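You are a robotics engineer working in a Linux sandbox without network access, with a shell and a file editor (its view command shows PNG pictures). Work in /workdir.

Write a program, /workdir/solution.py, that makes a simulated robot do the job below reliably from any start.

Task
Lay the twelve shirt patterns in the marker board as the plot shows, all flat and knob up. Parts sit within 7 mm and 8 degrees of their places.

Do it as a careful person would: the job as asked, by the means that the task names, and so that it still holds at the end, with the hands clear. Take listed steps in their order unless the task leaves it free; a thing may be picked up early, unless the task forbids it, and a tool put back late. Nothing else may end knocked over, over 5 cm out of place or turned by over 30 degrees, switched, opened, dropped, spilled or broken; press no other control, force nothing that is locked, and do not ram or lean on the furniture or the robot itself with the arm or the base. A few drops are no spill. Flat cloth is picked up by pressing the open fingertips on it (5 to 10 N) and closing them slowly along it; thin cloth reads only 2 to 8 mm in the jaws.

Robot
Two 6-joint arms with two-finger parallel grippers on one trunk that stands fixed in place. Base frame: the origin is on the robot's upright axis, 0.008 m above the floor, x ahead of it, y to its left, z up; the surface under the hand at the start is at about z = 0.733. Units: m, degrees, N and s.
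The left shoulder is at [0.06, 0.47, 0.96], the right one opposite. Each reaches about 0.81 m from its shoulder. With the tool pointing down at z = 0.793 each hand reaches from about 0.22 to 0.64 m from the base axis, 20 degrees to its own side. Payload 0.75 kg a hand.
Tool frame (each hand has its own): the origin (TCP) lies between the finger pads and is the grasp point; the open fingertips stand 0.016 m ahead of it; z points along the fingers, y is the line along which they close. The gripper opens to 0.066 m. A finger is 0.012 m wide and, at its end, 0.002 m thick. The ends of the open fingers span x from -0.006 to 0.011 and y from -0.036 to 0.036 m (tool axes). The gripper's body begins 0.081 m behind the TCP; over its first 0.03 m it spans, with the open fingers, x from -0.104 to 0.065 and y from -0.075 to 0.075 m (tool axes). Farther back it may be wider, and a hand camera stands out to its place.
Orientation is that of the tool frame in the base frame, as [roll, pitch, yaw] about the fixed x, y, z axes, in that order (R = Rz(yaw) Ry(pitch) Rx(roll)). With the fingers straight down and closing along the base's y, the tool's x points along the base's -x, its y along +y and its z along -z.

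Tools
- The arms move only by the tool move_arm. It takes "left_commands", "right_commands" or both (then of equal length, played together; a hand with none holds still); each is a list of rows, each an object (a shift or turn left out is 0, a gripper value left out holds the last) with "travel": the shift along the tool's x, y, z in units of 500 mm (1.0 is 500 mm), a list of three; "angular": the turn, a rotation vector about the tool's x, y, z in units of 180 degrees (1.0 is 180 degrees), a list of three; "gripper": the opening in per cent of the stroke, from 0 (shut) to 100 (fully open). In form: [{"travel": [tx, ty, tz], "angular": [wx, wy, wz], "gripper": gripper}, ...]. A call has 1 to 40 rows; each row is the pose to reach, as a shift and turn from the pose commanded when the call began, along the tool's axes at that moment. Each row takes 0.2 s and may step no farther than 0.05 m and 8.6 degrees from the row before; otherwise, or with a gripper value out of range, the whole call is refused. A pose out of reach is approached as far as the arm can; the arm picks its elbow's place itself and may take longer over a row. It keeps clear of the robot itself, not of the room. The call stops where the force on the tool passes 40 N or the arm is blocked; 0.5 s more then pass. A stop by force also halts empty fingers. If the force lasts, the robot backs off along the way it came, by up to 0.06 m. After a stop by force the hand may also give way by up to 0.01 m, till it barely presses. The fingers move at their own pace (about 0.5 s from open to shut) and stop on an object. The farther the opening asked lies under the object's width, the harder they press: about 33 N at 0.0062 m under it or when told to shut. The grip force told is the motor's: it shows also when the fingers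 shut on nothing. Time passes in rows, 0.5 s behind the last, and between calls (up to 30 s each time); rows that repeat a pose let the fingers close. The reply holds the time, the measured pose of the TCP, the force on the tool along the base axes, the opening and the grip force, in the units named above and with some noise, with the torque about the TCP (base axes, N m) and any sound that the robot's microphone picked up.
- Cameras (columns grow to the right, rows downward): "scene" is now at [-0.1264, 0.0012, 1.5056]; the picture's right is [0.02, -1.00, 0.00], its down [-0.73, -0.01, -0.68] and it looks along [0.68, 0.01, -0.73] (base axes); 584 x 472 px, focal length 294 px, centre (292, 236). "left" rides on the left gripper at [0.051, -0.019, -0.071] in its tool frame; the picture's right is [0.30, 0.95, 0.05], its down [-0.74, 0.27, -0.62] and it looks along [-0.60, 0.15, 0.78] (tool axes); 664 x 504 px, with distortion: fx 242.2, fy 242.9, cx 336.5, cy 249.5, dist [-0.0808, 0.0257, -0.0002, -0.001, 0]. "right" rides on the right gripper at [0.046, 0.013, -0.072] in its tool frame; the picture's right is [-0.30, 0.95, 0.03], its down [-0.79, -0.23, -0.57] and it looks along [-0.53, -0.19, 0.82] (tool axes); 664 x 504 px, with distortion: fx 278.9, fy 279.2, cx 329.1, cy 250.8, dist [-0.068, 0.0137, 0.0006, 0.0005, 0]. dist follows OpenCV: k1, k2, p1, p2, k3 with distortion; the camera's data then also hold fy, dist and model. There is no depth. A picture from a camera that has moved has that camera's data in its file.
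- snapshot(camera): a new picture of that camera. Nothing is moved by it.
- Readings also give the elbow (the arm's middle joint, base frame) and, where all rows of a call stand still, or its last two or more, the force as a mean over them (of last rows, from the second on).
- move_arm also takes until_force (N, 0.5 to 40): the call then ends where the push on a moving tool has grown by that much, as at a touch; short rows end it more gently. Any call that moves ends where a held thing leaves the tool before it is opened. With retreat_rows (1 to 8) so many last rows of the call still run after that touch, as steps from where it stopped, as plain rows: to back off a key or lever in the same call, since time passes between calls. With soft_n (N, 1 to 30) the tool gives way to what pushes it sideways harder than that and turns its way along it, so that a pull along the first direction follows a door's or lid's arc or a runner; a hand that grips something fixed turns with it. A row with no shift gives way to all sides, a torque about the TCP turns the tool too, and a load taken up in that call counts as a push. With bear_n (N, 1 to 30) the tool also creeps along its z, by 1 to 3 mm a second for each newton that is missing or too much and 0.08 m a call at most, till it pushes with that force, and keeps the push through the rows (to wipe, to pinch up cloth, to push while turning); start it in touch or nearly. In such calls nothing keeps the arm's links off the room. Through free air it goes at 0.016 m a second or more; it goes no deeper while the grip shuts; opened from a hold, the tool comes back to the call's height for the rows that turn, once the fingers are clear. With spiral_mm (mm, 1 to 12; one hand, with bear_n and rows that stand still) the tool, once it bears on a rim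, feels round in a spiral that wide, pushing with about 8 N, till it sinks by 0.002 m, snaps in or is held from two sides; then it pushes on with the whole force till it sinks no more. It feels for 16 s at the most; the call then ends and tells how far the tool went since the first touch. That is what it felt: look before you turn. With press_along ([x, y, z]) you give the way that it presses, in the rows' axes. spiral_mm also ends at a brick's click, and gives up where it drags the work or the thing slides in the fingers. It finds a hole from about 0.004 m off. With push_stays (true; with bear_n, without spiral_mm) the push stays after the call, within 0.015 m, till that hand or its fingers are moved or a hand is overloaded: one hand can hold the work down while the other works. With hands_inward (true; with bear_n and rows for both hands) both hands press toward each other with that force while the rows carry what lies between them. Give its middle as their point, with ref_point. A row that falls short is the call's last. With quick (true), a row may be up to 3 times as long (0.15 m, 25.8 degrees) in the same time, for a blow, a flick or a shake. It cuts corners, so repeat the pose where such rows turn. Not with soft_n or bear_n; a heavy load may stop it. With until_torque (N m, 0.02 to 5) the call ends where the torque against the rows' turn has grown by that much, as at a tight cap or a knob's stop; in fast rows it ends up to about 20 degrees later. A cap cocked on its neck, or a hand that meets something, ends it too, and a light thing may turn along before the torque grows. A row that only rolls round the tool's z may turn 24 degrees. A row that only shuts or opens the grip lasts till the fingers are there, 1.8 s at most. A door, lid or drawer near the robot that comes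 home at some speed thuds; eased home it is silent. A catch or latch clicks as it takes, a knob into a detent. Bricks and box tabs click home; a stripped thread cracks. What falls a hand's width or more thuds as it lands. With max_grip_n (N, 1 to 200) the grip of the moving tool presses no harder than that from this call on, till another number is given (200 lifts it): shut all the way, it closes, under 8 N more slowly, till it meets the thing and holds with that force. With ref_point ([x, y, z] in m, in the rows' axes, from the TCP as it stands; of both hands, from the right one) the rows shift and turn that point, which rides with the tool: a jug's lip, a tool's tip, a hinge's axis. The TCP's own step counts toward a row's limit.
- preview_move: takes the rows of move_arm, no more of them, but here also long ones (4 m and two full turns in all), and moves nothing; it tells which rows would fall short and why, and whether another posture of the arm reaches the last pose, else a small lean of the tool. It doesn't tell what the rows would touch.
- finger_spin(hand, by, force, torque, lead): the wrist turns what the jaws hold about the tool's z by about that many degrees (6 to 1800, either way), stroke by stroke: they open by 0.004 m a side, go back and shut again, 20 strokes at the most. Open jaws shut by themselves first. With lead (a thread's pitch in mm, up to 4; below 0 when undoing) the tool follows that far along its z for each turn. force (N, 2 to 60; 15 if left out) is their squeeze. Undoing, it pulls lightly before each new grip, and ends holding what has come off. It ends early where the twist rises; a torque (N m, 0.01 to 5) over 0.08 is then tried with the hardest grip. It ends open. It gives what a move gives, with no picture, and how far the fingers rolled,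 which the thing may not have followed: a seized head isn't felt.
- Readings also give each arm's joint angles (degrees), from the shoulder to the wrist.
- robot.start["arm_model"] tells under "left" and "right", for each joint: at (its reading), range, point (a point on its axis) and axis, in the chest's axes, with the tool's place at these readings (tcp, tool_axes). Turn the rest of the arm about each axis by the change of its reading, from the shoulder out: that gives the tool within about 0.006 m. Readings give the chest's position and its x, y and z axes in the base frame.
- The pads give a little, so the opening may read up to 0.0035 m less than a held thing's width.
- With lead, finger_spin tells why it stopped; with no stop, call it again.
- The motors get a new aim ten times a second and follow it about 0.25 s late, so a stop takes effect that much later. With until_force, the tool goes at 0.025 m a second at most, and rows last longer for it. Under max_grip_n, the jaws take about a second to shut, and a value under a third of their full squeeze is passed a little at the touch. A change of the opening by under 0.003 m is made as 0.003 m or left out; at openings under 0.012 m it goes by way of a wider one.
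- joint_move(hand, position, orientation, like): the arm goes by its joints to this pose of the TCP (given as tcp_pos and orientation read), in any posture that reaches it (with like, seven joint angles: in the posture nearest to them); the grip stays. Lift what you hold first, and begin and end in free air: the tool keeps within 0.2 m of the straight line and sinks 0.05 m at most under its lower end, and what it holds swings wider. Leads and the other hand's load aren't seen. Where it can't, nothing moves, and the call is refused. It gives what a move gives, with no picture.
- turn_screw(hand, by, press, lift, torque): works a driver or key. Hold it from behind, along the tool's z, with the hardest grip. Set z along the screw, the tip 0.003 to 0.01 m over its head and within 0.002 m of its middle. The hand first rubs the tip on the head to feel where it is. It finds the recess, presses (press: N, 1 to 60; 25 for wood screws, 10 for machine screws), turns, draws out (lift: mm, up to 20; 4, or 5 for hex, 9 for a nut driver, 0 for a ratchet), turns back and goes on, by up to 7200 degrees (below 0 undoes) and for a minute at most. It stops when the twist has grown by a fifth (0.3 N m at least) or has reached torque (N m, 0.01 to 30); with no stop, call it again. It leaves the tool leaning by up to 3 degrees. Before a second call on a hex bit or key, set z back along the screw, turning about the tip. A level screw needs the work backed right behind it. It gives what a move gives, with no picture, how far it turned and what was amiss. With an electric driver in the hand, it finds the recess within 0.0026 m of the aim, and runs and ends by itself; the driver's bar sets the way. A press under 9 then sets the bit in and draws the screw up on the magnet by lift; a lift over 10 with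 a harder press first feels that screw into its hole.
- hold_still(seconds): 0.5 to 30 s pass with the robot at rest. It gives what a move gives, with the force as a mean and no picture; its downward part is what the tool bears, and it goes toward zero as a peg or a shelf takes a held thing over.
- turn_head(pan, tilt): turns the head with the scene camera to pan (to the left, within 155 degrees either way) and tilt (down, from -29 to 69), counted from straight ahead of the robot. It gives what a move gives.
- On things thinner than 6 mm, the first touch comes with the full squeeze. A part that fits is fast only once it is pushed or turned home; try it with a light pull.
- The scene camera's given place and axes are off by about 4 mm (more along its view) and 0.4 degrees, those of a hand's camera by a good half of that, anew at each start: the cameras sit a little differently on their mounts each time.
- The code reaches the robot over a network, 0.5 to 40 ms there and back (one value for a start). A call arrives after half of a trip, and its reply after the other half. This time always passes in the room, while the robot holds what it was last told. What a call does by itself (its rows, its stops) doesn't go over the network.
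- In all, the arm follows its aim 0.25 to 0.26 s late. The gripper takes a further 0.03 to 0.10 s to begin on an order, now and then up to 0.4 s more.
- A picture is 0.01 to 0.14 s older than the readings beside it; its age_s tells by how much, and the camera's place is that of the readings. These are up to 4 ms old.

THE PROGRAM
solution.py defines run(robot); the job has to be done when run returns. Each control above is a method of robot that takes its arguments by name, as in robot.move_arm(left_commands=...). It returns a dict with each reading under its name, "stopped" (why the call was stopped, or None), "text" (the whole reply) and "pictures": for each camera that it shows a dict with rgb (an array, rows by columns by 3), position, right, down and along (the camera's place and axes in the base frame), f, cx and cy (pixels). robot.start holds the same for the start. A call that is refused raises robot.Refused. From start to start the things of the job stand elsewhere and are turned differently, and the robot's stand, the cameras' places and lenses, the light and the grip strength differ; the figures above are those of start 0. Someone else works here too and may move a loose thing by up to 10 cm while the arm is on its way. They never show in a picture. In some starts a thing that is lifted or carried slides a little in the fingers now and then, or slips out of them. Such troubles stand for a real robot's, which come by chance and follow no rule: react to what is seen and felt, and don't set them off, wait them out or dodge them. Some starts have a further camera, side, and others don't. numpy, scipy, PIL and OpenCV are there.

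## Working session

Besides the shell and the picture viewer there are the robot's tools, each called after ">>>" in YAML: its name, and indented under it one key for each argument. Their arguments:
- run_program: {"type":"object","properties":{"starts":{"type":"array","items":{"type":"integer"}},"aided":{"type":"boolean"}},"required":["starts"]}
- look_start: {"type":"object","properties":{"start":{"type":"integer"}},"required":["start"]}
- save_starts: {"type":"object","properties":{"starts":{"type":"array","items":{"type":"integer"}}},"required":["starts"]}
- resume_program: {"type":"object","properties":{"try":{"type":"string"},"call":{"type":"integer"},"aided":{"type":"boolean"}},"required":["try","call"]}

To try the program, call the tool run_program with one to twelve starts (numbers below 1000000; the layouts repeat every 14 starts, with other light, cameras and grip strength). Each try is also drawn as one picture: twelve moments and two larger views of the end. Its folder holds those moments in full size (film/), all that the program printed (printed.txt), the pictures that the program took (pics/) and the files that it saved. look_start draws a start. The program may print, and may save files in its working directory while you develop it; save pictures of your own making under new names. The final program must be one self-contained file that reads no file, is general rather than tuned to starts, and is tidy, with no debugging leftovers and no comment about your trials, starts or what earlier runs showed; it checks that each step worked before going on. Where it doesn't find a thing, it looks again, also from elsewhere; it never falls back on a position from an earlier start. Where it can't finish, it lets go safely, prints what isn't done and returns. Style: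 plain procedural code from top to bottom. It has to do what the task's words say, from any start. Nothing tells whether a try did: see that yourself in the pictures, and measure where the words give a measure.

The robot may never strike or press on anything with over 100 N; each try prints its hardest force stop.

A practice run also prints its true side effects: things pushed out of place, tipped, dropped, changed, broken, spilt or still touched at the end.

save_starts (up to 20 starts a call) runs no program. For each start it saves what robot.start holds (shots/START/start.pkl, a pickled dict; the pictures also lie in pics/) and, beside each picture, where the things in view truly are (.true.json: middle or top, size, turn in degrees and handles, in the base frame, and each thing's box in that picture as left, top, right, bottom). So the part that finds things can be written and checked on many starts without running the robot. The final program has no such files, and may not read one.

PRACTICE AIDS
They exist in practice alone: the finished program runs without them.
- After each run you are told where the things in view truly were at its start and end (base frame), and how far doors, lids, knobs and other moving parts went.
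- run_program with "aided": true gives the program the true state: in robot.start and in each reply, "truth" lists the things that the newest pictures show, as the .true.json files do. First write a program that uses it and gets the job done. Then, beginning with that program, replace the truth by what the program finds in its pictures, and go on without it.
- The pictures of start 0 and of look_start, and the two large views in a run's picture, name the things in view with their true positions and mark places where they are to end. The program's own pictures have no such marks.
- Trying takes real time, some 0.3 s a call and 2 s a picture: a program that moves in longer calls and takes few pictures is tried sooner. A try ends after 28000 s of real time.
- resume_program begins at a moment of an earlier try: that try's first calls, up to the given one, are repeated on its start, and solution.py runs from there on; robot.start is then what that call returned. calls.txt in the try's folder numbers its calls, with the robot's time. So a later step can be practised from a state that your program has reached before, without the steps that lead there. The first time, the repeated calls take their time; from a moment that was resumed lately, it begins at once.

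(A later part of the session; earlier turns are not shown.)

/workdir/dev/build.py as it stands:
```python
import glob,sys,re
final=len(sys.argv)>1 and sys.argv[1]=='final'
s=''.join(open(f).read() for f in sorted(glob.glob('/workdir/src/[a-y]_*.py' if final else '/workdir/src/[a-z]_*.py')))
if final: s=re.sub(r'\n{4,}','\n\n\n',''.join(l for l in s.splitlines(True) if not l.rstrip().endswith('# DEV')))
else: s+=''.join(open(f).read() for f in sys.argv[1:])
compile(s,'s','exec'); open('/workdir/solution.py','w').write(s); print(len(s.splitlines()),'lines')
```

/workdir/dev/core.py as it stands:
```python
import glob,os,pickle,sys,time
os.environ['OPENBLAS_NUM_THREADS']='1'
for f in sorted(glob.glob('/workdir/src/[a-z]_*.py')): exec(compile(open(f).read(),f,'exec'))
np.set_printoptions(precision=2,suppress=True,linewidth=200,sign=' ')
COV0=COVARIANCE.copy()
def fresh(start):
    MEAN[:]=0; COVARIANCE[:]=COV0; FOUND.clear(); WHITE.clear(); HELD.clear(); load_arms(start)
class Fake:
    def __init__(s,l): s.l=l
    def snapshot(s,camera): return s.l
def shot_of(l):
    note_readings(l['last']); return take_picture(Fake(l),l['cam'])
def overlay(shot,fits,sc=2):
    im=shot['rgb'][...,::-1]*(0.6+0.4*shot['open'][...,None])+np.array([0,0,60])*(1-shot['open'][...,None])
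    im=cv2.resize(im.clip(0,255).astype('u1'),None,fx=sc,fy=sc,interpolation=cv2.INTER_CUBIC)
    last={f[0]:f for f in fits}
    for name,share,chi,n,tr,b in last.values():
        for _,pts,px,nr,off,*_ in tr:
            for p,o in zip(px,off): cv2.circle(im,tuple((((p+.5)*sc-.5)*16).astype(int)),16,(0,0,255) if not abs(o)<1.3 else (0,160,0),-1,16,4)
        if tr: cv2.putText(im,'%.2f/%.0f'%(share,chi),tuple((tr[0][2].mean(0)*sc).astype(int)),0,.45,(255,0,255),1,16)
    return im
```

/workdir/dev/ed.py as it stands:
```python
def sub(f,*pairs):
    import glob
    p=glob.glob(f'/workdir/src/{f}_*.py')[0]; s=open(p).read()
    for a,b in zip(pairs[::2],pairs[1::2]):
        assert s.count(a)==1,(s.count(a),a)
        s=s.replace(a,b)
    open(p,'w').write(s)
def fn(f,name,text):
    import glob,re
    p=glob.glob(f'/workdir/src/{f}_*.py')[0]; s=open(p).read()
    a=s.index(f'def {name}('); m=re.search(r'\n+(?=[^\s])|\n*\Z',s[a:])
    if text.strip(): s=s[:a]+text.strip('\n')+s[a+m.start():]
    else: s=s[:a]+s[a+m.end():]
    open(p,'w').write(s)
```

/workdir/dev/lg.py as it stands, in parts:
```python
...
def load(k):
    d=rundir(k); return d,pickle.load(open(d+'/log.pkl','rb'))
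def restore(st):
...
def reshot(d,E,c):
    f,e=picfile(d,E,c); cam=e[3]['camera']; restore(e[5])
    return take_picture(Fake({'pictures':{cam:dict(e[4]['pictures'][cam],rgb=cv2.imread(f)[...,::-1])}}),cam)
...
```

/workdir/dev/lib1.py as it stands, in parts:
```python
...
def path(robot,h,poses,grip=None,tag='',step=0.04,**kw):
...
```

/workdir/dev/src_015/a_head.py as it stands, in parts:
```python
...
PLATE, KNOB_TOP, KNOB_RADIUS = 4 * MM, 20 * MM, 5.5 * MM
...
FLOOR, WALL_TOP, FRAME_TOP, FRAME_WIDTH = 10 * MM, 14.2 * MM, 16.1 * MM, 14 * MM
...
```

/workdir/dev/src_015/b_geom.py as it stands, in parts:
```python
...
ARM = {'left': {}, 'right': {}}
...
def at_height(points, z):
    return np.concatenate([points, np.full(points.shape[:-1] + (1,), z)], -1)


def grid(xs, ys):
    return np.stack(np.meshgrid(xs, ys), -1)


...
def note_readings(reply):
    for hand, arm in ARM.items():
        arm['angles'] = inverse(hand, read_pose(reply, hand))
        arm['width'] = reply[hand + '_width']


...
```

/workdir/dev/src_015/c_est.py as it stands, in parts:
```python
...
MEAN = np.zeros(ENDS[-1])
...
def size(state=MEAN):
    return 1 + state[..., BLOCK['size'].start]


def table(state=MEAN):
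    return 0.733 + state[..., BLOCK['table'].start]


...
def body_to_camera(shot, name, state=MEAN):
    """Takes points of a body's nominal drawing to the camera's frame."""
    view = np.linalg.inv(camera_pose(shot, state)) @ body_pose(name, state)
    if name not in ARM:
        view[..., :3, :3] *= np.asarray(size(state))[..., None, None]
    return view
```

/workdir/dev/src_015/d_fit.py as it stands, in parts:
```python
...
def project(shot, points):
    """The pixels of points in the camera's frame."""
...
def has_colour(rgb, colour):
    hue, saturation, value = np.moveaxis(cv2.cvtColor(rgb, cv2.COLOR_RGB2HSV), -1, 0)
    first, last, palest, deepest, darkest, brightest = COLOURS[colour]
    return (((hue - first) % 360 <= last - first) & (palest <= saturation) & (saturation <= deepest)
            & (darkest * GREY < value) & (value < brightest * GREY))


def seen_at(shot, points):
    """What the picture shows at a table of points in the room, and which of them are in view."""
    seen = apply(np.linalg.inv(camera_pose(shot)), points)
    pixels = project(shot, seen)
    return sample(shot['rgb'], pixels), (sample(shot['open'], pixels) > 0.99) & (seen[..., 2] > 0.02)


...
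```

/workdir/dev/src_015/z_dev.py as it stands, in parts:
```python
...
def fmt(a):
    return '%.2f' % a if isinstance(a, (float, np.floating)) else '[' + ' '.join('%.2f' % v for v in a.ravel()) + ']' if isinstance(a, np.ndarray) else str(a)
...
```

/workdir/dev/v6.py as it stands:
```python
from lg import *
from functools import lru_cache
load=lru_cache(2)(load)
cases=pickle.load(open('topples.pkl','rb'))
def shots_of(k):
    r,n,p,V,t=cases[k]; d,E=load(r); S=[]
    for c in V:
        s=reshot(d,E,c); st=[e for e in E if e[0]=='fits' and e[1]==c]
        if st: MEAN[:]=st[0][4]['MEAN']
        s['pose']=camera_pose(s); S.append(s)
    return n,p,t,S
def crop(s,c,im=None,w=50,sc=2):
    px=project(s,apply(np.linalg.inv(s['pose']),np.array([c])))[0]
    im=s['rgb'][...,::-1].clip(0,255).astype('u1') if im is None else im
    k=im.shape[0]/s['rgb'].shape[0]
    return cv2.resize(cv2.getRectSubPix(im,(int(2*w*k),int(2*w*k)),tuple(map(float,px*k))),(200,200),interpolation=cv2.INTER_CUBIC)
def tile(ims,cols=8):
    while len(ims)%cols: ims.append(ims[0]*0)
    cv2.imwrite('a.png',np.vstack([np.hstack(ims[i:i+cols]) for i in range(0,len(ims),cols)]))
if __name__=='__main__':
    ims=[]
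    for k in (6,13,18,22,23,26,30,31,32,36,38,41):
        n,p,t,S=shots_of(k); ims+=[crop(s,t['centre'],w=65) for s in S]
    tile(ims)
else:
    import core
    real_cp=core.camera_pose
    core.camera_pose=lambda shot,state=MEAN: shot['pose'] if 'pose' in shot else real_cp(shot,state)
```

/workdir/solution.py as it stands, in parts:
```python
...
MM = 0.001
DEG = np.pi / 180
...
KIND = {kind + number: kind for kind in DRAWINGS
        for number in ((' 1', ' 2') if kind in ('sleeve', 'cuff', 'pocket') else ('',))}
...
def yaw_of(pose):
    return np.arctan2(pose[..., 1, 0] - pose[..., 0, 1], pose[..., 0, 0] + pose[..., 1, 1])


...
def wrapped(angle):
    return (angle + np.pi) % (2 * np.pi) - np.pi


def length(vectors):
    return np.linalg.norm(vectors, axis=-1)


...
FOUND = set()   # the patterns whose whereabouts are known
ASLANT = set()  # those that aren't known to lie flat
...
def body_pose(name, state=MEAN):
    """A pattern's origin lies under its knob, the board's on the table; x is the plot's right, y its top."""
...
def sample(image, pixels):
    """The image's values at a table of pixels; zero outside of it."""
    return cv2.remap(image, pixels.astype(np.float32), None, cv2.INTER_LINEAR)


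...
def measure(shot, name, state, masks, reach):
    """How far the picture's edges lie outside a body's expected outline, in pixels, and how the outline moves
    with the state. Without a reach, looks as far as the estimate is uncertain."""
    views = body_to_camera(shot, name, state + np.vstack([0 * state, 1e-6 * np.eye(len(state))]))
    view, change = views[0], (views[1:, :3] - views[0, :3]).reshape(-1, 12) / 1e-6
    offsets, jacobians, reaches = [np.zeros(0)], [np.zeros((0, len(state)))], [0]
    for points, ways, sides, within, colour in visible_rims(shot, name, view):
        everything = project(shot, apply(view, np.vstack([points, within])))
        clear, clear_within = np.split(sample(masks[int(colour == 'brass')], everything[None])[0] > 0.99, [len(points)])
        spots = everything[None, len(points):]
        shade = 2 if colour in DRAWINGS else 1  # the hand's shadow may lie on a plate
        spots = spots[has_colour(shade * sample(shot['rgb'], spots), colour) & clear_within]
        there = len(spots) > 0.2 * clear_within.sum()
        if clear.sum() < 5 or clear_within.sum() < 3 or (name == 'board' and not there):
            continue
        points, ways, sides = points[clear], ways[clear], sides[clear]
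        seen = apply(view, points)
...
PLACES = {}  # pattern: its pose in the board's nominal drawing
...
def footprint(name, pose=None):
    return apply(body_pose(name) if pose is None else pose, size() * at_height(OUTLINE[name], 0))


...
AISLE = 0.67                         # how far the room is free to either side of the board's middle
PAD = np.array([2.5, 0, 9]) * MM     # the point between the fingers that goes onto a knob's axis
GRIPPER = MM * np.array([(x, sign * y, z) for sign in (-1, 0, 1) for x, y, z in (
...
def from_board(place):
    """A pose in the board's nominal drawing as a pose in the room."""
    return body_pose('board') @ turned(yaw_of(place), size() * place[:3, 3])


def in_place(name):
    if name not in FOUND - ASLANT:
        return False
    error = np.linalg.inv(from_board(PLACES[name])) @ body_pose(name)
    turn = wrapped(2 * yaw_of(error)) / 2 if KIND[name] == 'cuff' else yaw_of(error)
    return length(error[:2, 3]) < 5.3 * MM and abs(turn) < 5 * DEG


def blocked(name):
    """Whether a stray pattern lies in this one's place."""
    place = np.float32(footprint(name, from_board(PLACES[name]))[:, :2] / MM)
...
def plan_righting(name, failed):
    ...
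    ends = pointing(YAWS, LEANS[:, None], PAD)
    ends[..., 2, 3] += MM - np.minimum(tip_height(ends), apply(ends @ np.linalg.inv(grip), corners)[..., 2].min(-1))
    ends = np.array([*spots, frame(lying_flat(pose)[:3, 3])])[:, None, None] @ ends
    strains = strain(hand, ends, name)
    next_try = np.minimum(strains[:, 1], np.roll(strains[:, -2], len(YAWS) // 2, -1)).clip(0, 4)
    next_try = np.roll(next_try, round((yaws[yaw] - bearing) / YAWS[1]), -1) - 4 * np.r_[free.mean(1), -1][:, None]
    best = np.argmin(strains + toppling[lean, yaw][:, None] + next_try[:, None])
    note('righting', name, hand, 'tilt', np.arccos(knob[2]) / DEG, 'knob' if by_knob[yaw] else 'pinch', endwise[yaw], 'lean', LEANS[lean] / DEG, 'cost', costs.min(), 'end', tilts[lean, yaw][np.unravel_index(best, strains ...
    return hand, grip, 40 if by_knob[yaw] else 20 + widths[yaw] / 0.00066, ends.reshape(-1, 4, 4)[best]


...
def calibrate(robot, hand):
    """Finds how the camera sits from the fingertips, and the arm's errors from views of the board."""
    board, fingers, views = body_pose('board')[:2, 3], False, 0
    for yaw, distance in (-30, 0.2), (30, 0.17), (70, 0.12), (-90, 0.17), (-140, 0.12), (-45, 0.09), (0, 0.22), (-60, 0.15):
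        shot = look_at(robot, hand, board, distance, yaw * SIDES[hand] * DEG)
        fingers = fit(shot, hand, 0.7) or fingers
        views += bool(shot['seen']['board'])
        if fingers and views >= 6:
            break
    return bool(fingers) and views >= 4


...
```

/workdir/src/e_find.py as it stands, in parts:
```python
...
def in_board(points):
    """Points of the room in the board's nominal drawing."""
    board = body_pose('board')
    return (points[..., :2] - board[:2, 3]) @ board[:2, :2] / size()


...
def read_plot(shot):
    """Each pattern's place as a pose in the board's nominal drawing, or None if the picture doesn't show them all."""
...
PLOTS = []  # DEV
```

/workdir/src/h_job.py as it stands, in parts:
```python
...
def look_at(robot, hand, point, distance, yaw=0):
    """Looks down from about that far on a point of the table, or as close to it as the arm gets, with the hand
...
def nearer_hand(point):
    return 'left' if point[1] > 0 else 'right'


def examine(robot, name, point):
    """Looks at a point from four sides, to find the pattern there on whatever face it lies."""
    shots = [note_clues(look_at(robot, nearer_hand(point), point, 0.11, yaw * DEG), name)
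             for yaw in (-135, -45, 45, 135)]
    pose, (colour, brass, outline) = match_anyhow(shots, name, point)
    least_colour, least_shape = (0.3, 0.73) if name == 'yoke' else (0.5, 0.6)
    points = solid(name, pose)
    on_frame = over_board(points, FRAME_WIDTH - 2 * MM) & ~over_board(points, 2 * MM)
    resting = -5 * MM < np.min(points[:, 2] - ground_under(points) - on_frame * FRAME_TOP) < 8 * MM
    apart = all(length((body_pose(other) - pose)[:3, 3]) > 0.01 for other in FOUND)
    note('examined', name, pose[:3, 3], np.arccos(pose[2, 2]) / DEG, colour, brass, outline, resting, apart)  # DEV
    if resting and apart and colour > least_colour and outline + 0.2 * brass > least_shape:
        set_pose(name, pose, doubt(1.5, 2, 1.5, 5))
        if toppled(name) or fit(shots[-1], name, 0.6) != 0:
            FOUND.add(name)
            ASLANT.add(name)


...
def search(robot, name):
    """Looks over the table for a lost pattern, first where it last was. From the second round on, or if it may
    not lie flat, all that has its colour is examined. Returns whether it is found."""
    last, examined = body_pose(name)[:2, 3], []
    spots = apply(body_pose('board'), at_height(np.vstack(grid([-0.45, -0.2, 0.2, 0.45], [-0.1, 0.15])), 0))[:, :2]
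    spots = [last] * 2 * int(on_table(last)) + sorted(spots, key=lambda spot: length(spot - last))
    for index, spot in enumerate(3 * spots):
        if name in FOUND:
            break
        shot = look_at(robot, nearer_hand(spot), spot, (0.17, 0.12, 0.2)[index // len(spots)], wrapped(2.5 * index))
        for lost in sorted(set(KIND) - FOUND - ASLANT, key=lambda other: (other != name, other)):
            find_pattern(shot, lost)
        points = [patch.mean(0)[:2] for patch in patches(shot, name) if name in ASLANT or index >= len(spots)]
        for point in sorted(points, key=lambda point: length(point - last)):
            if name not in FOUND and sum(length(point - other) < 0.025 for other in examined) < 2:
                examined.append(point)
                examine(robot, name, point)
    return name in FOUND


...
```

```bash
cd /workdir/dev; python3 - <<'EOF'
from ed import *
sub('h','''    for yaw, distance in (-30, 0.2), (30, 0.17), (70, 0.12), (-90, 0.17), (-140, 0.12), (-45, 0.09), (0, 0.22), (-60, 0.15):''',
'''    for yaw, distance in ((-30, 0.2), (30, 0.17), (70, 0.12), (-90, 0.17),
                          (-140, 0.12), (-45, 0.09), (0, 0.22), (-60, 0.15)):''')
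sub('d','''        clear, clear_within = np.split(sample(masks[int(colour == 'brass')], everything[None])[0] > 0.99, [len(points)])''',
'''        mask = masks[int(colour == 'brass')]
        clear, clear_within = np.split(sample(mask, everything[None])[0] > 0.99, [len(points)])''')
sub('f','''    return hand, grip, 40 if by_knob[yaw] else 20 + widths[yaw] / 0.00066, ends.reshape(-1, 4, 4)[best]''',
'''    opening = 20 + 100 * (0.013 if by_knob[yaw] else widths[yaw]) / STROKE
    return hand, grip, opening, ends.reshape(-1, 4, 4)[best]''',
'''PAD = np.array([2.5, 0, 9]) * MM ''','''STROKE = 0.066                       # how far the fingers open
PAD = np.array([2.5, 0, 9]) * MM ''')
fn('f','in_place','''
def in_place(name):
    """Whether the pattern lies flat and within the job's 7 mm and 8 degrees, less what the estimate may be off."""
    if name not in FOUND - ASLANT:
        return False
    error = np.linalg.inv(from_board(PLACES[name])) @ body_pose(name)
    turn = wrapped(2 * yaw_of(error)) / 2 if KIND[name] == 'cuff' else yaw_of(error)
    shift = np.mean(footprint(name, error) - footprint(name, np.eye(4)), 0)
    return length(shift[:2]) < 5.2 * MM and abs(turn) < 5 * DEG
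''')
EOF
python3 build.py final; awk 'length>120{print FILENAME": "FNR}' ../solution.py; python3 -m pyflakes ../solution.py; python3 -m pycodestyle --max-line-length=120 ../solution.py | head; python3 build.py
```

```text
1504 lines
1576 lines
python3.13: No module named pyflakes
python3.13: No module named pycodestyle
```

>>> run_program:
  starts: [100,101,102,103,104,105,106,107]
  aided: true

```text
start 100: the program ran to its end; ended at 1002 s after 584 calls; force stops 0; side effects: none; picture: runs/017_start100/film.png
truly, at the start (base frame, m): back pattern middle [0.592, -0.238, 0.745], turned 21.0 degrees; front pattern middle [0.325, -0.309, 0.745], turned -55.0 degrees; front pattern middle [0.316, 0.176, 0.745], turned 13.0 degrees; sleeve pattern middle [0.481, 0.294, 0.745], turned 22.0 degrees; sleeve pattern middle [0.46, -0.291, 0.745], turned -92.0 degrees; yoke pattern middle [0.222, 0.307, 0.745], turned 73.0 degrees; collar pattern middle [0.48, -0.4, 0.745], turned -151.0 degrees; collar stand pattern middle [0.751, -0.263, 0.745], turned 166.0 degrees; cuff pattern middle [0.2, 0.395, 0.745], turned 5.0 degrees; cuff pattern middle [0.422, 0.385, 0.745], turned 128.0 degrees; pocket pattern middle [0.251, 0.457, 0.745], turned 89.0 degrees; pocket pattern middle [0.562, 0.372, 0.745], turned -51.0 degrees
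truly, at the end (base frame, m): back pattern middle [0.371, 0.034, 0.755], turned -82.0 degrees; front pattern middle [0.46, 0.048, 0.755], turned -82.0 degrees; front pattern middle [0.518, 0.056, 0.755], turned 98.0 degrees; sleeve pattern middle [0.376, -0.096, 0.755], turned -82.0 degrees; sleeve pattern middle [0.449, -0.085, 0.755], turned 98.0 degrees; yoke pattern middle [0.501, -0.063, 0.755], turned -83.0 degrees; collar pattern middle [0.522, -0.06, 0.755], turned -82.0 degrees; collar stand pattern middle [0.537, -0.059, 0.755], turned -82.0 degrees; cuff pattern middle [0.559, -0.085, 0.755], turned 98.0 degrees; cuff pattern middle [0.551, -0.036, 0.755], turned -81.0 degrees; pocket pattern middle [0.504, -0.122, 0.755], turned -82.0 degrees; pocket pattern middle [0.535, -0.117, 0.755], turned -82.0 degrees
All twelve patterns lie flat in their places.
calls 584 cpu 68 137 FAILED pocket 2 F F F

start 101: the program ran to its end; ended at 733 s after 456 calls; force stops 0; side effects: none; picture: runs/017_start101/film.png
truly, at the start (base frame, m): back pattern middle [0.538, 0.431, 0.744], turned -163.0 degrees; front pattern middle [0.445, -0.177, 0.744], turned -98.0 degrees; front pattern middle [0.32, -0.191, 0.744], turned 103.0 degrees; sleeve pattern middle [0.327, 0.472, 0.744], turned 143.0 degrees; sleeve pattern middle [0.565, -0.345, 0.744], turned 36.0 degrees; yoke pattern middle [0.26, 0.282, 0.744], turned 109.0 degrees; collar pattern middle [0.412, -0.342, 0.744], turned 88.0 degrees; collar stand pattern middle [0.373, -0.367, 0.744], turned 94.0 degrees; cuff pattern middle [0.654, 0.493, 0.744], turned -100.0 degrees; cuff pattern middle [0.608, 0.193, 0.744], turned -96.0 degrees; pocket pattern middle [0.532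, 0.307, 0.744], turned -93.0 degrees; pocket pattern middle [0.313, 0.285, 0.744], turned 18.0 degrees
truly, at the end (base frame, m): back pattern middle [0.364, 0.146, 0.754], turned -87.0 degrees; front pattern middle [0.462, 0.148, 0.754], turned -87.0 degrees; front pattern middle [0.527, 0.153, 0.754], turned 93.0 degrees; sleeve pattern middle [0.436, 0.006, 0.754], turned 93.0 degrees; sleeve pattern middle [0.353, 0.002, 0.754], turned -87.0 degrees; yoke pattern middle [0.494, 0.024, 0.754], turned -87.0 degrees; collar pattern middle [0.519, 0.025, 0.754], turned -87.0 degrees; collar stand pattern middle [0.537, 0.027, 0.754], turned -87.0 degrees; cuff pattern middle [0.557, -0.004, 0.754], turned -87.0 degrees; cuff pattern middle [0.554, 0.049, 0.754], turned -87.0 degrees; pocket pattern middle [0.491, -0.04, 0.754], turned -87.0 degrees; pocket pattern middle [0.525, -0.037, 0.754], turned -87.0 degrees; cone dish middle [0.433, -0.754, 0.742], turned -87.0 degrees; overlock thread cone middle [0.527, -0.749, 0.791], turned -87.0 degrees
All twelve patterns lie flat in their places.
calls 456 cpu 57 73 FAILED pocket 1 F F F

start 102: the program ran to its end; ended at 923 s after 567 calls; force stops 0; side effects: none; picture: runs/017_start102/film.png
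truly, at the start (base frame, m): back pattern middle [0.683, 0.271, 0.743], turned 125.0 degrees; front pattern middle [0.557, -0.24, 0.743], turned -53.0 degrees; front pattern middle [0.518, 0.28, 0.743], turned 52.0 degrees; sleeve pattern middle [0.291, -0.235, 0.743], turned 88.0 degrees; sleeve pattern middle [0.41, -0.243, 0.743], turned -97.0 degrees; yoke pattern middle [0.384, -0.354, 0.743], turned 37.0 degrees; collar pattern middle [0.254, -0.409, 0.743], turned 61.0 degrees; collar stand pattern middle [0.323, 0.165, 0.743], turned 102.0 degrees; cuff pattern middle [0.575, 0.404, 0.743], turned -12.0 degrees; cuff pattern middle [0.373, 0.375, 0.743], turned -86.0 degrees; pocket pattern middle [0.37, 0.291, 0.743], turned -55.0 degrees; pocket pattern middle [0.416, 0.433, 0.743], turned -107.0 degrees
truly, at the end (base frame, m): back pattern middle [0.429, 0.09, 0.752], turned -102.0 degrees; front pattern middle [0.518, 0.071, 0.752], turned -102.0 degrees; front pattern middle [0.577, 0.059, 0.752], turned 78.0 degrees; sleeve pattern middle [0.462, -0.049, 0.752], turned 78.0 degrees; sleeve pattern middle [0.387, -0.035, 0.752], turned -102.0 degrees; yoke pattern middle [0.518, -0.048, 0.752], turned -102.0 degrees; collar pattern middle [0.539, -0.055, 0.752], turned -102.0 degrees; collar stand pattern middle [0.555, -0.054, 0.752], turned -102.0 degrees; cuff pattern middle [0.566, -0.089, 0.752], turned 78.0 degrees; cuff pattern middle [0.577, -0.04, 0.752], turned -102.0 degrees; pocket pattern middle [0.531, -0.111, 0.752], turned -102.0 degrees; pocket pattern middle [0.499, -0.104, 0.752], turned -102.0 degrees; overlock thread cone middle [0.357, -0.811, 0.788], turned -102.0 degrees
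All twelve patterns lie flat in their places.
calls 567 cpu 60 94 FAILED pocket 2 T F F

start 103: the program ran to its end; ended at 801 s after 491 calls; force stops 0; side effects: none; picture: runs/017_start103/film.png
truly, at the start (base frame, m): back pattern middle [0.48, 0.337, 0.746], turned 115.0 degrees; front pattern middle [0.581, -0.323, 0.746], turned 78.0 degrees; front pattern middle [0.298, 0.14, 0.746], turned 10.0 degrees; sleeve pattern middle [0.318, -0.296, 0.746], turned 91.0 degrees; sleeve pattern middle [0.438, -0.404, 0.746], turned -96.0 degrees; yoke pattern middle [0.593, -0.467, 0.746], turned -21.0 degrees; collar pattern middle [0.261, 0.024, 0.746], turned 85.0 degrees; collar stand pattern middle [0.471, -0.573, 0.746], turned 89.0 degrees; cuff pattern middle [0.565, 0.124, 0.746], turned -103.0 degrees; cuff pattern middle [0.708, 0.196, 0.746], turned 131.0 degrees; pocket pattern middle [0.494, 0.183, 0.746], turned -116.0 degrees; pocket pattern middle [0.293, 0.287, 0.746], turned 8.0 degrees
truly, at the end (base frame, m): back pattern middle [0.378, -0.017, 0.756], turned -88.0 degrees; front pattern middle [0.467, -0.013, 0.756], turned -88.0 degrees; front pattern middle [0.53, -0.012, 0.756], turned 92.0 degrees; sleeve pattern middle [0.444, -0.146, 0.756], turned 92.0 degrees; sleeve pattern middle [0.367, -0.151, 0.756], turned -88.0 degrees; yoke pattern middle [0.498, -0.129, 0.756], turned -88.0 degrees; collar pattern middle [0.521, -0.129, 0.756], turned -87.0 degrees; collar stand pattern middle [0.537, -0.13, 0.756], turned -88.0 degrees; cuff pattern middle [0.555, -0.161, 0.756], turned 92.0 degrees; cuff pattern middle [0.553, -0.108, 0.756], turned -88.0 degrees; pocket pattern middle [0.527,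 -0.19, 0.756], turned -88.0 degrees; pocket pattern middle [0.493, -0.188, 0.756], turned -88.0 degrees
All twelve patterns lie flat in their places.
calls 491 cpu 55

start 104: the program ran to its end; ended at 1762 s after 817 calls; force stops 0; side effects: none; picture: runs/017_start104/film.png
truly, at the start (base frame, m): back pattern middle [0.55, 0.304, 0.747], turned -78.0 degrees; front pattern middle [0.49, 0.477, 0.747], turned -1.0 degrees; front pattern middle [0.365, -0.309, 0.747], turned 97.0 degrees; sleeve pattern middle [0.638, -0.412, 0.747], turned -122.0 degrees; sleeve pattern middle [0.527, -0.244, 0.747], turned -68.0 degrees; yoke pattern middle [0.681, -0.214, 0.747], turned -18.0 degrees; collar pattern middle [0.424, 0.246, 0.747], turned -180.0 degrees; collar stand pattern middle [0.443, -0.417, 0.747], turned -172.0 degrees; cuff pattern middle [0.323, 0.139, 0.747], turned -68.0 degrees; cuff pattern middle [0.609, 0.519, 0.747], turned 125.0 degrees; pocket pattern middle [0.541, 0.184, 0.747], turned 28.0 degrees; pocket pattern middle [0.689, 0.308, 0.747], turned -17.0 degrees
truly, at the end (base frame, m): back pattern middle [0.435, 0.073, 0.757], turned -90.0 degrees; front pattern middle [0.527, 0.072, 0.757], turned -91.0 degrees; front pattern middle [0.592, 0.072, 0.757], turned 90.0 degrees; sleeve pattern middle [0.419, -0.063, 0.757], turned -90.0 degrees; sleeve pattern middle [0.499, -0.062, 0.757], turned 89.0 degrees; yoke pattern middle [0.554, -0.048, 0.757], turned -91.0 degrees; collar pattern middle [0.575, -0.05, 0.757], turned -90.0 degrees; collar stand pattern middle [0.592, -0.047, 0.757], turned -90.0 degrees; cuff pattern middle [0.612, -0.028, 0.757], turned -90.0 degrees; cuff pattern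 middle [0.612, -0.079, 0.757], turned 89.0 degrees; pocket pattern middle [0.549, -0.11, 0.757], turned -91.0 degrees; pocket pattern middle [0.582, -0.11, 0.757], turned -90.0 degrees
All twelve patterns lie flat in their places.
calls 817 cpu 134

start 105: the program ran to its end; ended at 983 s after 569 calls; force stops 0; side effects: none; picture: runs/017_start105/film.png
truly, at the start (base frame, m): back pattern middle [0.706, -0.186, 0.741], turned 2.0 degrees; front pattern middle [0.575, 0.394, 0.741], turned -165.0 degrees; front pattern middle [0.376, 0.321, 0.741], turned 80.0 degrees; sleeve pattern middle [0.333, -0.204, 0.741], turned 82.0 degrees; sleeve pattern middle [0.459, -0.132, 0.741], turned 3.0 degrees; yoke pattern middle [0.295, 0.325, 0.741], turned -130.0 degrees; collar pattern middle [0.317, -0.424, 0.741], turned 75.0 degrees; collar stand pattern middle [0.632, -0.322, 0.741], turned 113.0 degrees; cuff pattern middle [0.469, 0.47, 0.741], turned -30.0 degrees; cuff pattern middle [0.618, 0.272, 0.741], turned 161.0 degrees; pocket pattern middle [0.318, 0.493, 0.741], turned 108.0 degrees; pocket pattern middle [0.64, 0.503, 0.741], turned -123.0 degrees
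truly, at the end (base frame, m): back pattern middle [0.388, 0.141, 0.752], turned -92.0 degrees; front pattern middle [0.484, 0.14, 0.752], turned -92.0 degrees; front pattern middle [0.552, 0.135, 0.752], turned 88.0 degrees; sleeve pattern middle [0.449, -0.002, 0.752], turned 88.0 degrees; sleeve pattern middle [0.368, -0.001, 0.752], turned -91.0 degrees; yoke pattern middle [0.507, 0.01, 0.752], turned -93.0 degrees; collar pattern middle [0.532, 0.01, 0.752], turned -91.0 degrees; collar stand pattern middle [0.55, 0.01, 0.752], turned -92.0 degrees; cuff pattern middle [0.57, 0.032, 0.752], turned -92.0 degrees; cuff pattern middle [0.569, -0.023, 0.752], turned -92.0 degrees; pocket pattern middle [0.503, -0.053, 0.752], turned -91.0 degrees; pocket pattern middle [0.539, -0.053, 0.752], turned -93.0 degrees; overlock thread cone middle [0.483, -0.763, 0.786], turned -92.0 degrees; cone dish middle [0.389, -0.762, 0.74], turned -92.0 degrees
All twelve patterns lie flat in their places.
calls 569 cpu 62 211 FAILED cuff 1 F F F

start 106: the program ran to its end; ended at 951 s after 558 calls; force stops 0; side effects: none; picture: runs/017_start106/film.png
truly, at the start (base frame, m): back pattern middle [0.67, 0.438, 0.747], turned 107.0 degrees; front pattern middle [0.401, 0.224, 0.747], turned -145.0 degrees; front pattern middle [0.369, -0.357, 0.747], turned -108.0 degrees; sleeve pattern middle [0.557, -0.27, 0.747], turned -56.0 degrees; sleeve pattern middle [0.25, -0.285, 0.747], turned 67.0 degrees; yoke pattern middle [0.263, 0.303, 0.747], turned 162.0 degrees; collar pattern middle [0.554, -0.39, 0.747], turned 142.0 degrees; collar stand pattern middle [0.404, -0.467, 0.747], turned -20.0 degrees; cuff pattern middle [0.502, 0.416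, 0.747], turned -37.0 degrees; cuff pattern middle [0.39, 0.313, 0.747], turned -78.0 degrees; pocket pattern middle [0.574, 0.21, 0.747], turned -89.0 degrees; pocket pattern middle [0.32, 0.472, 0.747], turned -75.0 degrees
truly, at the end (base frame, m): back pattern middle [0.367, 0.065, 0.757], turned -93.0 degrees; front pattern middle [0.458, 0.06, 0.757], turned -93.0 degrees; front pattern middle [0.519, 0.055, 0.757], turned 87.0 degrees; sleeve pattern middle [0.421, -0.069, 0.757], turned 87.0 degrees; sleeve pattern middle [0.345, -0.066, 0.757], turned -93.0 degrees; yoke pattern middle [0.475, -0.059, 0.757], turned -93.0 degrees; collar pattern middle [0.5, -0.06, 0.757], turned -93.0 degrees; collar stand pattern middle [0.517, -0.062, 0.757], turned -93.0 degrees; cuff pattern middle [0.535, -0.044, 0.757], turned -93.0 degrees; cuff pattern middle [0.532, -0.093, 0.757], turned 87.0 degrees; pocket pattern middle [0.47, -0.119, 0.757], turned -94.0 degrees; pocket pattern middle [0.502, -0.121, 0.757], turned -93.0 degrees
All twelve patterns lie flat in their places.
calls 558 cpu 57

start 107: the program ran to its end; ended at 929 s after 575 calls; force stops 0; side effects: none; picture: runs/017_start107/film.png
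truly, at the start (base frame, m): back pattern middle [0.715, 0.326, 0.743], turned 6.0 degrees; front pattern middle [0.29, -0.264, 0.743], turned 99.0 degrees; front pattern middle [0.312, -0.508, 0.743], turned 60.0 degrees; sleeve pattern middle [0.417, 0.219, 0.743], turned 60.0 degrees; sleeve pattern middle [0.42, -0.269, 0.743], turned 83.0 degrees; yoke pattern middle [0.271, 0.032, 0.743], turned 80.0 degrees; collar pattern middle [0.517, -0.422, 0.743], turned 24.0 degrees; collar stand pattern middle [0.496, -0.497, 0.743], turned -2.0 degrees; cuff pattern middle [0.623, 0.091, 0.743], turned 80.0 degrees; cuff pattern middle [0.312, 0.137, 0.743], turned -70.0 degrees; pocket pattern middle [0.366, 0.47, 0.743], turned -100.0 degrees; pocket pattern middle [0.322, 0.242, 0.743], turned 76.0 degrees
truly, at the end (base frame, m): back pattern middle [0.395, 0.022, 0.752], turned -91.0 degrees; front pattern middle [0.484, 0.017, 0.752], turned -92.0 degrees; front pattern middle [0.547, 0.016, 0.752], turned 88.0 degrees; sleeve pattern middle [0.376, -0.11, 0.752], turned -92.0 degrees; sleeve pattern middle [0.453, -0.11, 0.752], turned 88.0 degrees; yoke pattern middle [0.508, -0.099, 0.752], turned -92.0 degrees; collar pattern middle [0.528, -0.099, 0.752], turned -91.0 degrees; collar stand pattern middle [0.544, -0.1, 0.752], turned -92.0 degrees; cuff pattern middle [0.563, -0.132, 0.752], turned 88.0 degrees; cuff pattern middle [0.563, -0.08, 0.752], turned -92.0 degrees; pocket pattern middle [0.532, -0.16, 0.752], turned -92.0 degrees; pocket pattern middle [0.501, -0.158, 0.752], turned -92.0 degrees
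All twelve patterns lie flat in their places.
calls 575 cpu 60 60 FAILED cuff 2 F F F
```

```bash
cd /workdir/dev; ls ../runs/017_start104; cat > hs.py <<'EOF'
from lg import *
for d in sorted(glob.glob('/workdir/runs/%s_*'%sys.argv[1])):
    d,E=load(os.path.basename(d)); N=[e for e in E if e[0]=='note']; c=lambda k:sum(e[2][0]==k for e in N)
    m=[e for e in N if e[2][0]=='missing']
    if not m: print(d,'setup failed'); continue
    m=m[0][1]; first=[e[1] for e in N if e[2][0]=='plan'][0]
    F=[f for e in E if e[0]=='fits' and e[1]<m-2 for f in e[2]]
    b=[f[1] for f in F if f[0]=='board']; fg=[sum(f[0]==h and f[1]>=.7 and f[2]<40 for f in F) for h in ARM]
    plot=min(f[1] for e in E if e[0]=='fits' for f in e[3] if f[2] is not None and f[2].shape==(2,))
    end=[e for e in E if e[0]=='check'][-1]; restore(end[4])
    err=[np.linalg.inv(from_board(PLACES[n]))@body_pose(n) for n in KIND]
    S=[e[2] for e in N if e[2][0]=='settled']
    print(d[-8:],'setup',m,first,'board %.2f/%.2f'%(b[0],sorted(b[1:])[1]),'fing',*fg,'plot %.2f'%plot,'plans',c('plan'),'ex',c('examined'),'rounds',c('inspected'),[e[2][1:] for e in N if e[2][0]=='inspected' and e[2][1:]],
      'off %.1f %.1f'%(max(length(e[:2,3]) for e in err)/MM,max(abs(wrapped(2*yaw_of(e))/2) for e in err)/DEG),'settle %.1f'%np.mean([s[1] for s in S]),'laid',sum(e[0]=='check' and e[2]=='laid' for e in E))
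EOF
python3 hs.py 017;  python3 lg.py 017_start104 0 1900 0 | grep -E "missing|examined|FAILED|righting|inspected|pinched|dropped" | sed 's/True/T/g; s/False/F/g; s/examined/ex/' | cut -c1-130
```

```text
calls.txt
film
film.png
log.pkl
pics
printed.txt
solution.py
start100 setup 32 49 board 0.99/0.99 fing 6 6 plot 0.86 plans 19 ex 1 rounds 1 [] off 3.9 1.1 settle 1.1 laid 12
start101 setup 32 40 board 0.97/0.99 fing 6 6 plot 0.78 plans 15 ex 1 rounds 1 [] off 4.7 0.7 settle 1.0 laid 12
start102 setup 32 41 board 0.98/0.99 fing 6 6 plot 0.71 plans 19 ex 0 rounds 1 [] off 3.1 0.7 settle 1.2 laid 12
start103 setup 32 45 board 0.95/0.98 fing 6 5 plot 0.79 plans 16 ex 0 rounds 1 [] off 4.0 2.0 settle 0.9 laid 12
start104 setup 32 253 board 0.96/1.00 fing 6 6 plot 0.80 plans 19 ex 18 rounds 1 [] off 3.7 1.8 settle 1.3 laid 13
start105 setup 32 53 board 0.93/0.99 fing 6 6 plot 0.82 plans 17 ex 1 rounds 1 [] off 3.6 1.6 settle 1.4 laid 12
start106 setup 32 71 board 0.99/0.99 fing 6 6 plot 0.88 plans 15 ex 0 rounds 1 [] off 3.8 0.6 settle 1.6 laid 12
start107 setup 32 55 board 0.99/0.96 fing 6 6 plot 0.76 plans 17 ex 1 rounds 1 [] off 2.6 1.0 settle 1.5 laid 12
32 missing pocket 1 collar stand pocket 2
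76 ex pocket 2 [0.37 -0.06 0.75] 108.36 0.00 0.50 0.63 F T
86 ex pocket 2 [0.37 -0.02 0.75] 100.04 0.00 0.49 0.67 F T
97 ex pocket 2 [0.46 -0.11 0.75] 76.41 0.00 0.99 0.57 F T
106 ex pocket 2 [0.43 -0.11 0.75] 89.79 0.00 0.99 0.54 F T
116 ex pocket 2 [0.37 0.05 0.75] 109.32 0.00 0.50 0.75 F T
126 ex pocket 2 [0.39 -0.04 0.77] 61.47 0.00 0.12 0.54 T T
137 ex pocket 2 [0.56 0.03 0.78] 50.23 0.64 0.17 0.07 F T
146 ex pocket 2 [0.50 0.04 0.75] 51.10 0.65 0.00 0.06 F T
154 ex pocket 2 [0.48 0.01 0.73] 65.26 0.44 0.00 0.02 F T
163 ex pocket 2 [0.61 0.02 0.76] 31.68 0.23 0.12 0.63 F T
172 ex pocket 2 [0.57 0.15 0.75] 75.13 0.00 0.92 0.66 F T
181 ex pocket 2 [0.58 0.15 0.73] 87.42 0.00 0.86 0.66 F T
190 ex pocket 2 [0.64 -0.06 0.73] 55.82 0.11 0.69 0.51 F T
200 ex pocket 2 [0.64 0.04 0.75] 123.86 0.00 0.50 0.73 F T
219 ex pocket 2 [0.37 0.00 0.75] 93.75 0.00 0.50 0.64 F T
231 ex pocket 2 [0.41 -0.11 0.74] 91.98 0.00 1.00 0.52 F T
240 ex pocket 2 [0.63 -0.05 0.74] 60.05 0.06 0.95 0.40 F T
249 ex pocket 2 [0.61 -0.11 0.73] 90.86 0.04 0.87 0.63 F T
815 inspected
```

```bash
cd /workdir/dev; cat > v13.py <<'EOF'
from v6 import *
ims=[]
for r,n,p,a,b in ('017_start104','pocket 2',(0.689,0.308),33,255),('017_start106','pocket 2',(0.574,0.21),33,72):
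  d,E=load(r)
  for c in [e[1] for e in E if e[0]=='call' and e[2]=='snapshot' and a<e[1]<b]:
    st=[e for e in E if e[0]=='fits' and e[1]==c]
    if not st or not st[0][3]: continue
    s=reshot(d,E,c); MEAN[:]=st[0][4]['MEAN']; s['pose']=real_cp(s)
    P=np.array([*p,table()+PLATE]); rgb,iv=seen_at(s,P+at_height(grid(np.arange(-.012,.0121,.003),np.arange(-.012,.0121,.003)),0))
    print(c,'vis %.1f'%iv.mean(),'slope %.1f'%(length(s['pose'][:2,3]-P[:2])/(s['pose'][2,3]-P[2])),'col %.1f'%has_colour(rgb,'pocket').mean(),[('%s %.2f'%f[:2]) for f in st[0][3] if 'pocket' in f[0]]) if iv.mean()>0 else 0
    if iv.mean()>.5: ims.append(crop(s,P,w=30))
tile(ims)
EOF
python3 v13.py
```

```text
58 vis 0.8 slope 0.8 col 0.4 ['pocket 2 0.52']
67 vis 1.0 slope 3.3 col 0.7 ['pocket 2 0.20']
253 vis 1.0 slope 1.4 col 0.6 ['pocket 2 0.68']
50 vis 1.0 slope 0.6 col 0.4 ['pocket 2 0.74']
56 vis 1.0 slope 1.3 col 0.5 []
```

```bash
cd /workdir/dev; python3 - <<'EOF'
from ed import *
sub('h','From the second round on','From the third round on','''    for index, spot in enumerate(3 * spots):''','''    for index, spot in enumerate(4 * spots):''',
'''        shot = look_at(robot, nearer_hand(spot), spot, (0.17, 0.12, 0.2)[index // len(spots)], wrapped(2.5 * index))
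''','''        sweep, step = divmod(index, len(spots))
        shot = look_at(robot, nearer_hand(spot), spot, (0.17, 0.2, 0.12, 0.17)[sweep], wrapped(2.5 * (sweep + step)))
''','or index >= len(spots)]','or sweep >= 2]')
EOF
python3 lg.py 017_start104 250 1900 0 | grep -E "laid" | sed 's/err.*off/off/'| tr '\n' ';'; echo;  python3 lg.py 017_start101 0 1900 0 | grep -E "laid" | sed 's/err.*off/off/' | tr '\n' ';'
```

```text
309 laid cuff 2 off [1.36 1.78] -0.0;368 laid pocket 2 off [-0.59 6.27] -0.2;397 laid pocket 2 off [0.80 2.83] 0.3;451 laid pocket 1 off [1.14 2.50] -0.1;478 laid cuff 1 off [1.65 1.20] 0.3;511 laid collar stand off [-0.17 1.89] 0.6;570 laid collar off [2.81 0.91] 0.3;625 laid yoke off [0.04 2.23] 0.2;658 laid sleeve 1 off [0.27 3.79] -0.1;712 laid right front off [1.89 1.81] -0.0;748 laid sleeve 2 off [2.07 0.65] 0.2;779 laid left front off [0.71 1.06] -0.1;813 laid back off [-0.04 -0.53] -0.0;
68 laid cuff 2 off [1.46 1.26] -0.0;111 laid pocket 1 off [-0.26 2.52] 0.2;146 laid cuff 1 off [0.23 -0.38] 0.0;172 laid pocket 2 off [0.69 3.37] 0.3;201 laid collar stand off [0.50 3.02] 0.4;236 laid collar off [0.76 2.64] -0.0;265 laid yoke off [-0.10 2.29] -0.2;317 laid right front off [0.80 -2.81] 0.0;346 laid sleeve 1 off [-0.13 2.86] -0.0;380 laid sleeve 2 off [-0.45 0.95] 0.2;428 laid left front off [2.10 0.62] -0.5;452 laid back off [-1.21 0.26] 0.1;
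```

```bash
cd /workdir/dev; cat > v14.py <<'EOF'
from lg import *
d,E=load(sys.argv[1]); a,b=map(int,sys.argv[2:4]); n=sys.argv[4]
def off(): p=body_pose(n); return fmt(np.r_[(in_board(p[:3,3])-PLACES[n][:2,3])*1e3,(p[2,3]-table()-FLOOR*size())*1e3,wrapped(yaw_of(p)-yaw_of(from_board(PLACES[n])))/DEG])
restore([e for e in E if e[0]=='call' and e[5] and e[1]<=a][-1][5])
for e in E:
    if not a<=e[1]<=b: continue
    if e[0]=='call' and e[2]=='move_arm': note_readings(e[4]); print(e[1],'move',off())
    if e[0]=='fits': restore(e[4]); print(e[1],'look',off(),' '.join('%s:%d'%(f[0][:3]+f[0][-1],f[1]*100) for f in e[2] if f[0] in (n,'board')))
    if e[0]=='note' and e[2][0] in('pack','plan'): print(e[1],*map(fmt,e[2]))
EOF
python3 v14.py 017_start104 352 368 "pocket 2"; python3 v14.py 017_start101 158 172 "pocket 2"
```

```text
352 pack 4.00 [-2.40 0.00] [0.90 2.10] [0.00 0.00]
352 look [1.98 0.31 41.07 -0.58] boad:100 poc2:100
353 move [-2.92 0.32 22.14 -0.03]
354 pack 4.00 [-2.40 0.00] [0.90 2.10] [0.00 0.00]
354 look [-2.73 0.45 22.48 0.19] boad:100 poc2:100
355 move [-2.26 0.25 7.28 0.10]
356 pack 4.00 [-2.40 0.00] [0.90 2.10] [0.00 0.00]
356 look [-2.26 0.23 7.45 0.25] boad:97 poc2:100
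357 move [-3.00 2.04 1.51 0.21]
358 look [-2.95 1.84 1.44 0.45] boad:100 poc2:100
359 move [-3.56 1.12 0.67 -0.13]
360 move [-1.79 0.05 0.76 0.10]
361 move [0.55 3.55 1.73 0.08]
362 move [-0.22 4.30 2.69 0.11]
363 look [-0.14 4.42 -0.00 0.06] boad:98 poc2:100
364 move [-0.14 4.42 -0.00 0.06]
365 move [-0.14 4.42 -0.00 0.06]
366 look [-0.62 6.22 0.21 -0.03] boad:99 poc2:100
367 move [-0.62 6.22 0.21 -0.03]
368 plan pocket 2 right -20 285 0.77 0.64 None
368 look [-0.59 6.27 0.00 -0.16] boad:99 poc2:100 poc2:100
158 move [-3.49 -3.14 20.26 -0.45]
159 move [-3.05 0.51 27.14 -0.06]
160 pack 4.20 [-3.00 0.00] [0.60 2.40] [0.00 0.00]
160 look [-3.55 0.49 25.63 0.22] boad:100 poc2:100
161 move [-1.72 0.83 10.72 0.03]
162 move [-3.07 -0.23 9.10 -0.02]
163 pack 4.20 [-3.00 0.00] [0.60 2.40] [0.00 0.00]
163 look [-2.86 0.01 9.38 -0.01] boad:100 poc2:100
164 move [-3.02 0.13 0.88 -0.11]
165 look [-2.99 0.23 0.95 -0.12] boad:99 poc2:100
166 move [0.34 2.95 0.96 0.06]
167 look [0.25 2.94 -0.00 0.19] boad:100 poc2:100
168 move [0.25 2.94 -0.00 0.19]
169 move [0.25 2.94 -0.00 0.19]
170 look [0.68 3.32 0.20 0.34] boad:100 poc2:100
171 move [0.68 3.32 0.20 0.34]
172 plan collar stand right -29 285 0.60 1.55 None
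172 look [0.69 3.37 -0.00 0.27] boad:100 poc2:92 poc2:92
```

```bash
cd /workdir/dev; cat > v15.py <<'EOF'
from lg import *
ims=[]
for r in '017_start100','017_start106','017_start107':
    d,E=load(r)
    for e in [e for e in E if e[0]=='check' and e[2]=='pregrip' and 'cuff' in e[3]][:2]:
        S=[x[1] for x in E if x[0]=='call' and x[2]=='snapshot' and x[1]<=e[1]]
        s=reshot(d,E,S[-2]); px=project(s,body_to_camera(s,e[3])[:3,3])
        ims.append(cv2.resize(cv2.getRectSubPix((1.5*s['rgb'][...,::-1]).clip(0,255).astype('u1'),(140,140),tuple(map(float,px))),(260,260),interpolation=cv2.INTER_CUBIC))
d,E=load('017_start106'); s=reshot(d,E,32); read_plot(s); p=cv2.resize(PLOTS[-1][::-1,:,::-1].clip(0,255).astype('u1'),(560,520),interpolation=cv2.INTER_CUBIC)
cv2.imwrite('a.png',np.hstack([np.vstack([np.hstack(ims[:3]),np.hstack(ims[3:])]),p]))
EOF
python3 v15.py
```

```text
(no output)
```

View /workdir/dev/a.png

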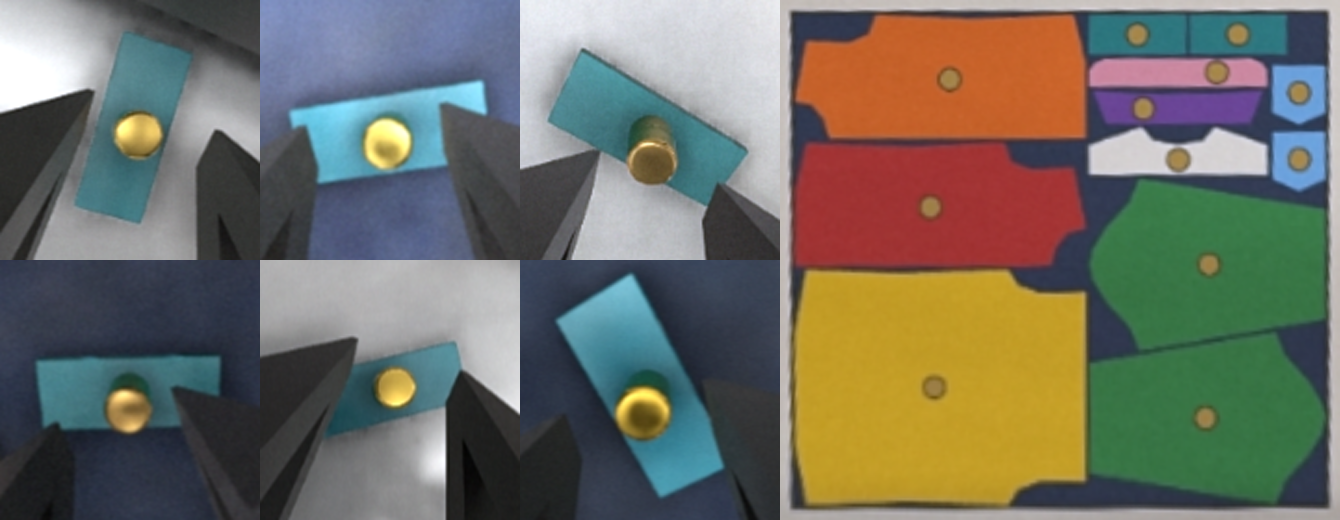

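```bash
cd /workdir/dev; python3 build.py final; awk 'length>120{print FILENAME": "FNR}' ../solution.py; grep -n "DEV\|note(\|check(\|TRACE\|FITS\|FINDS\|PLOTS" ../solution.py; cp -r ../src src_018
```

```text
1505 lines
```

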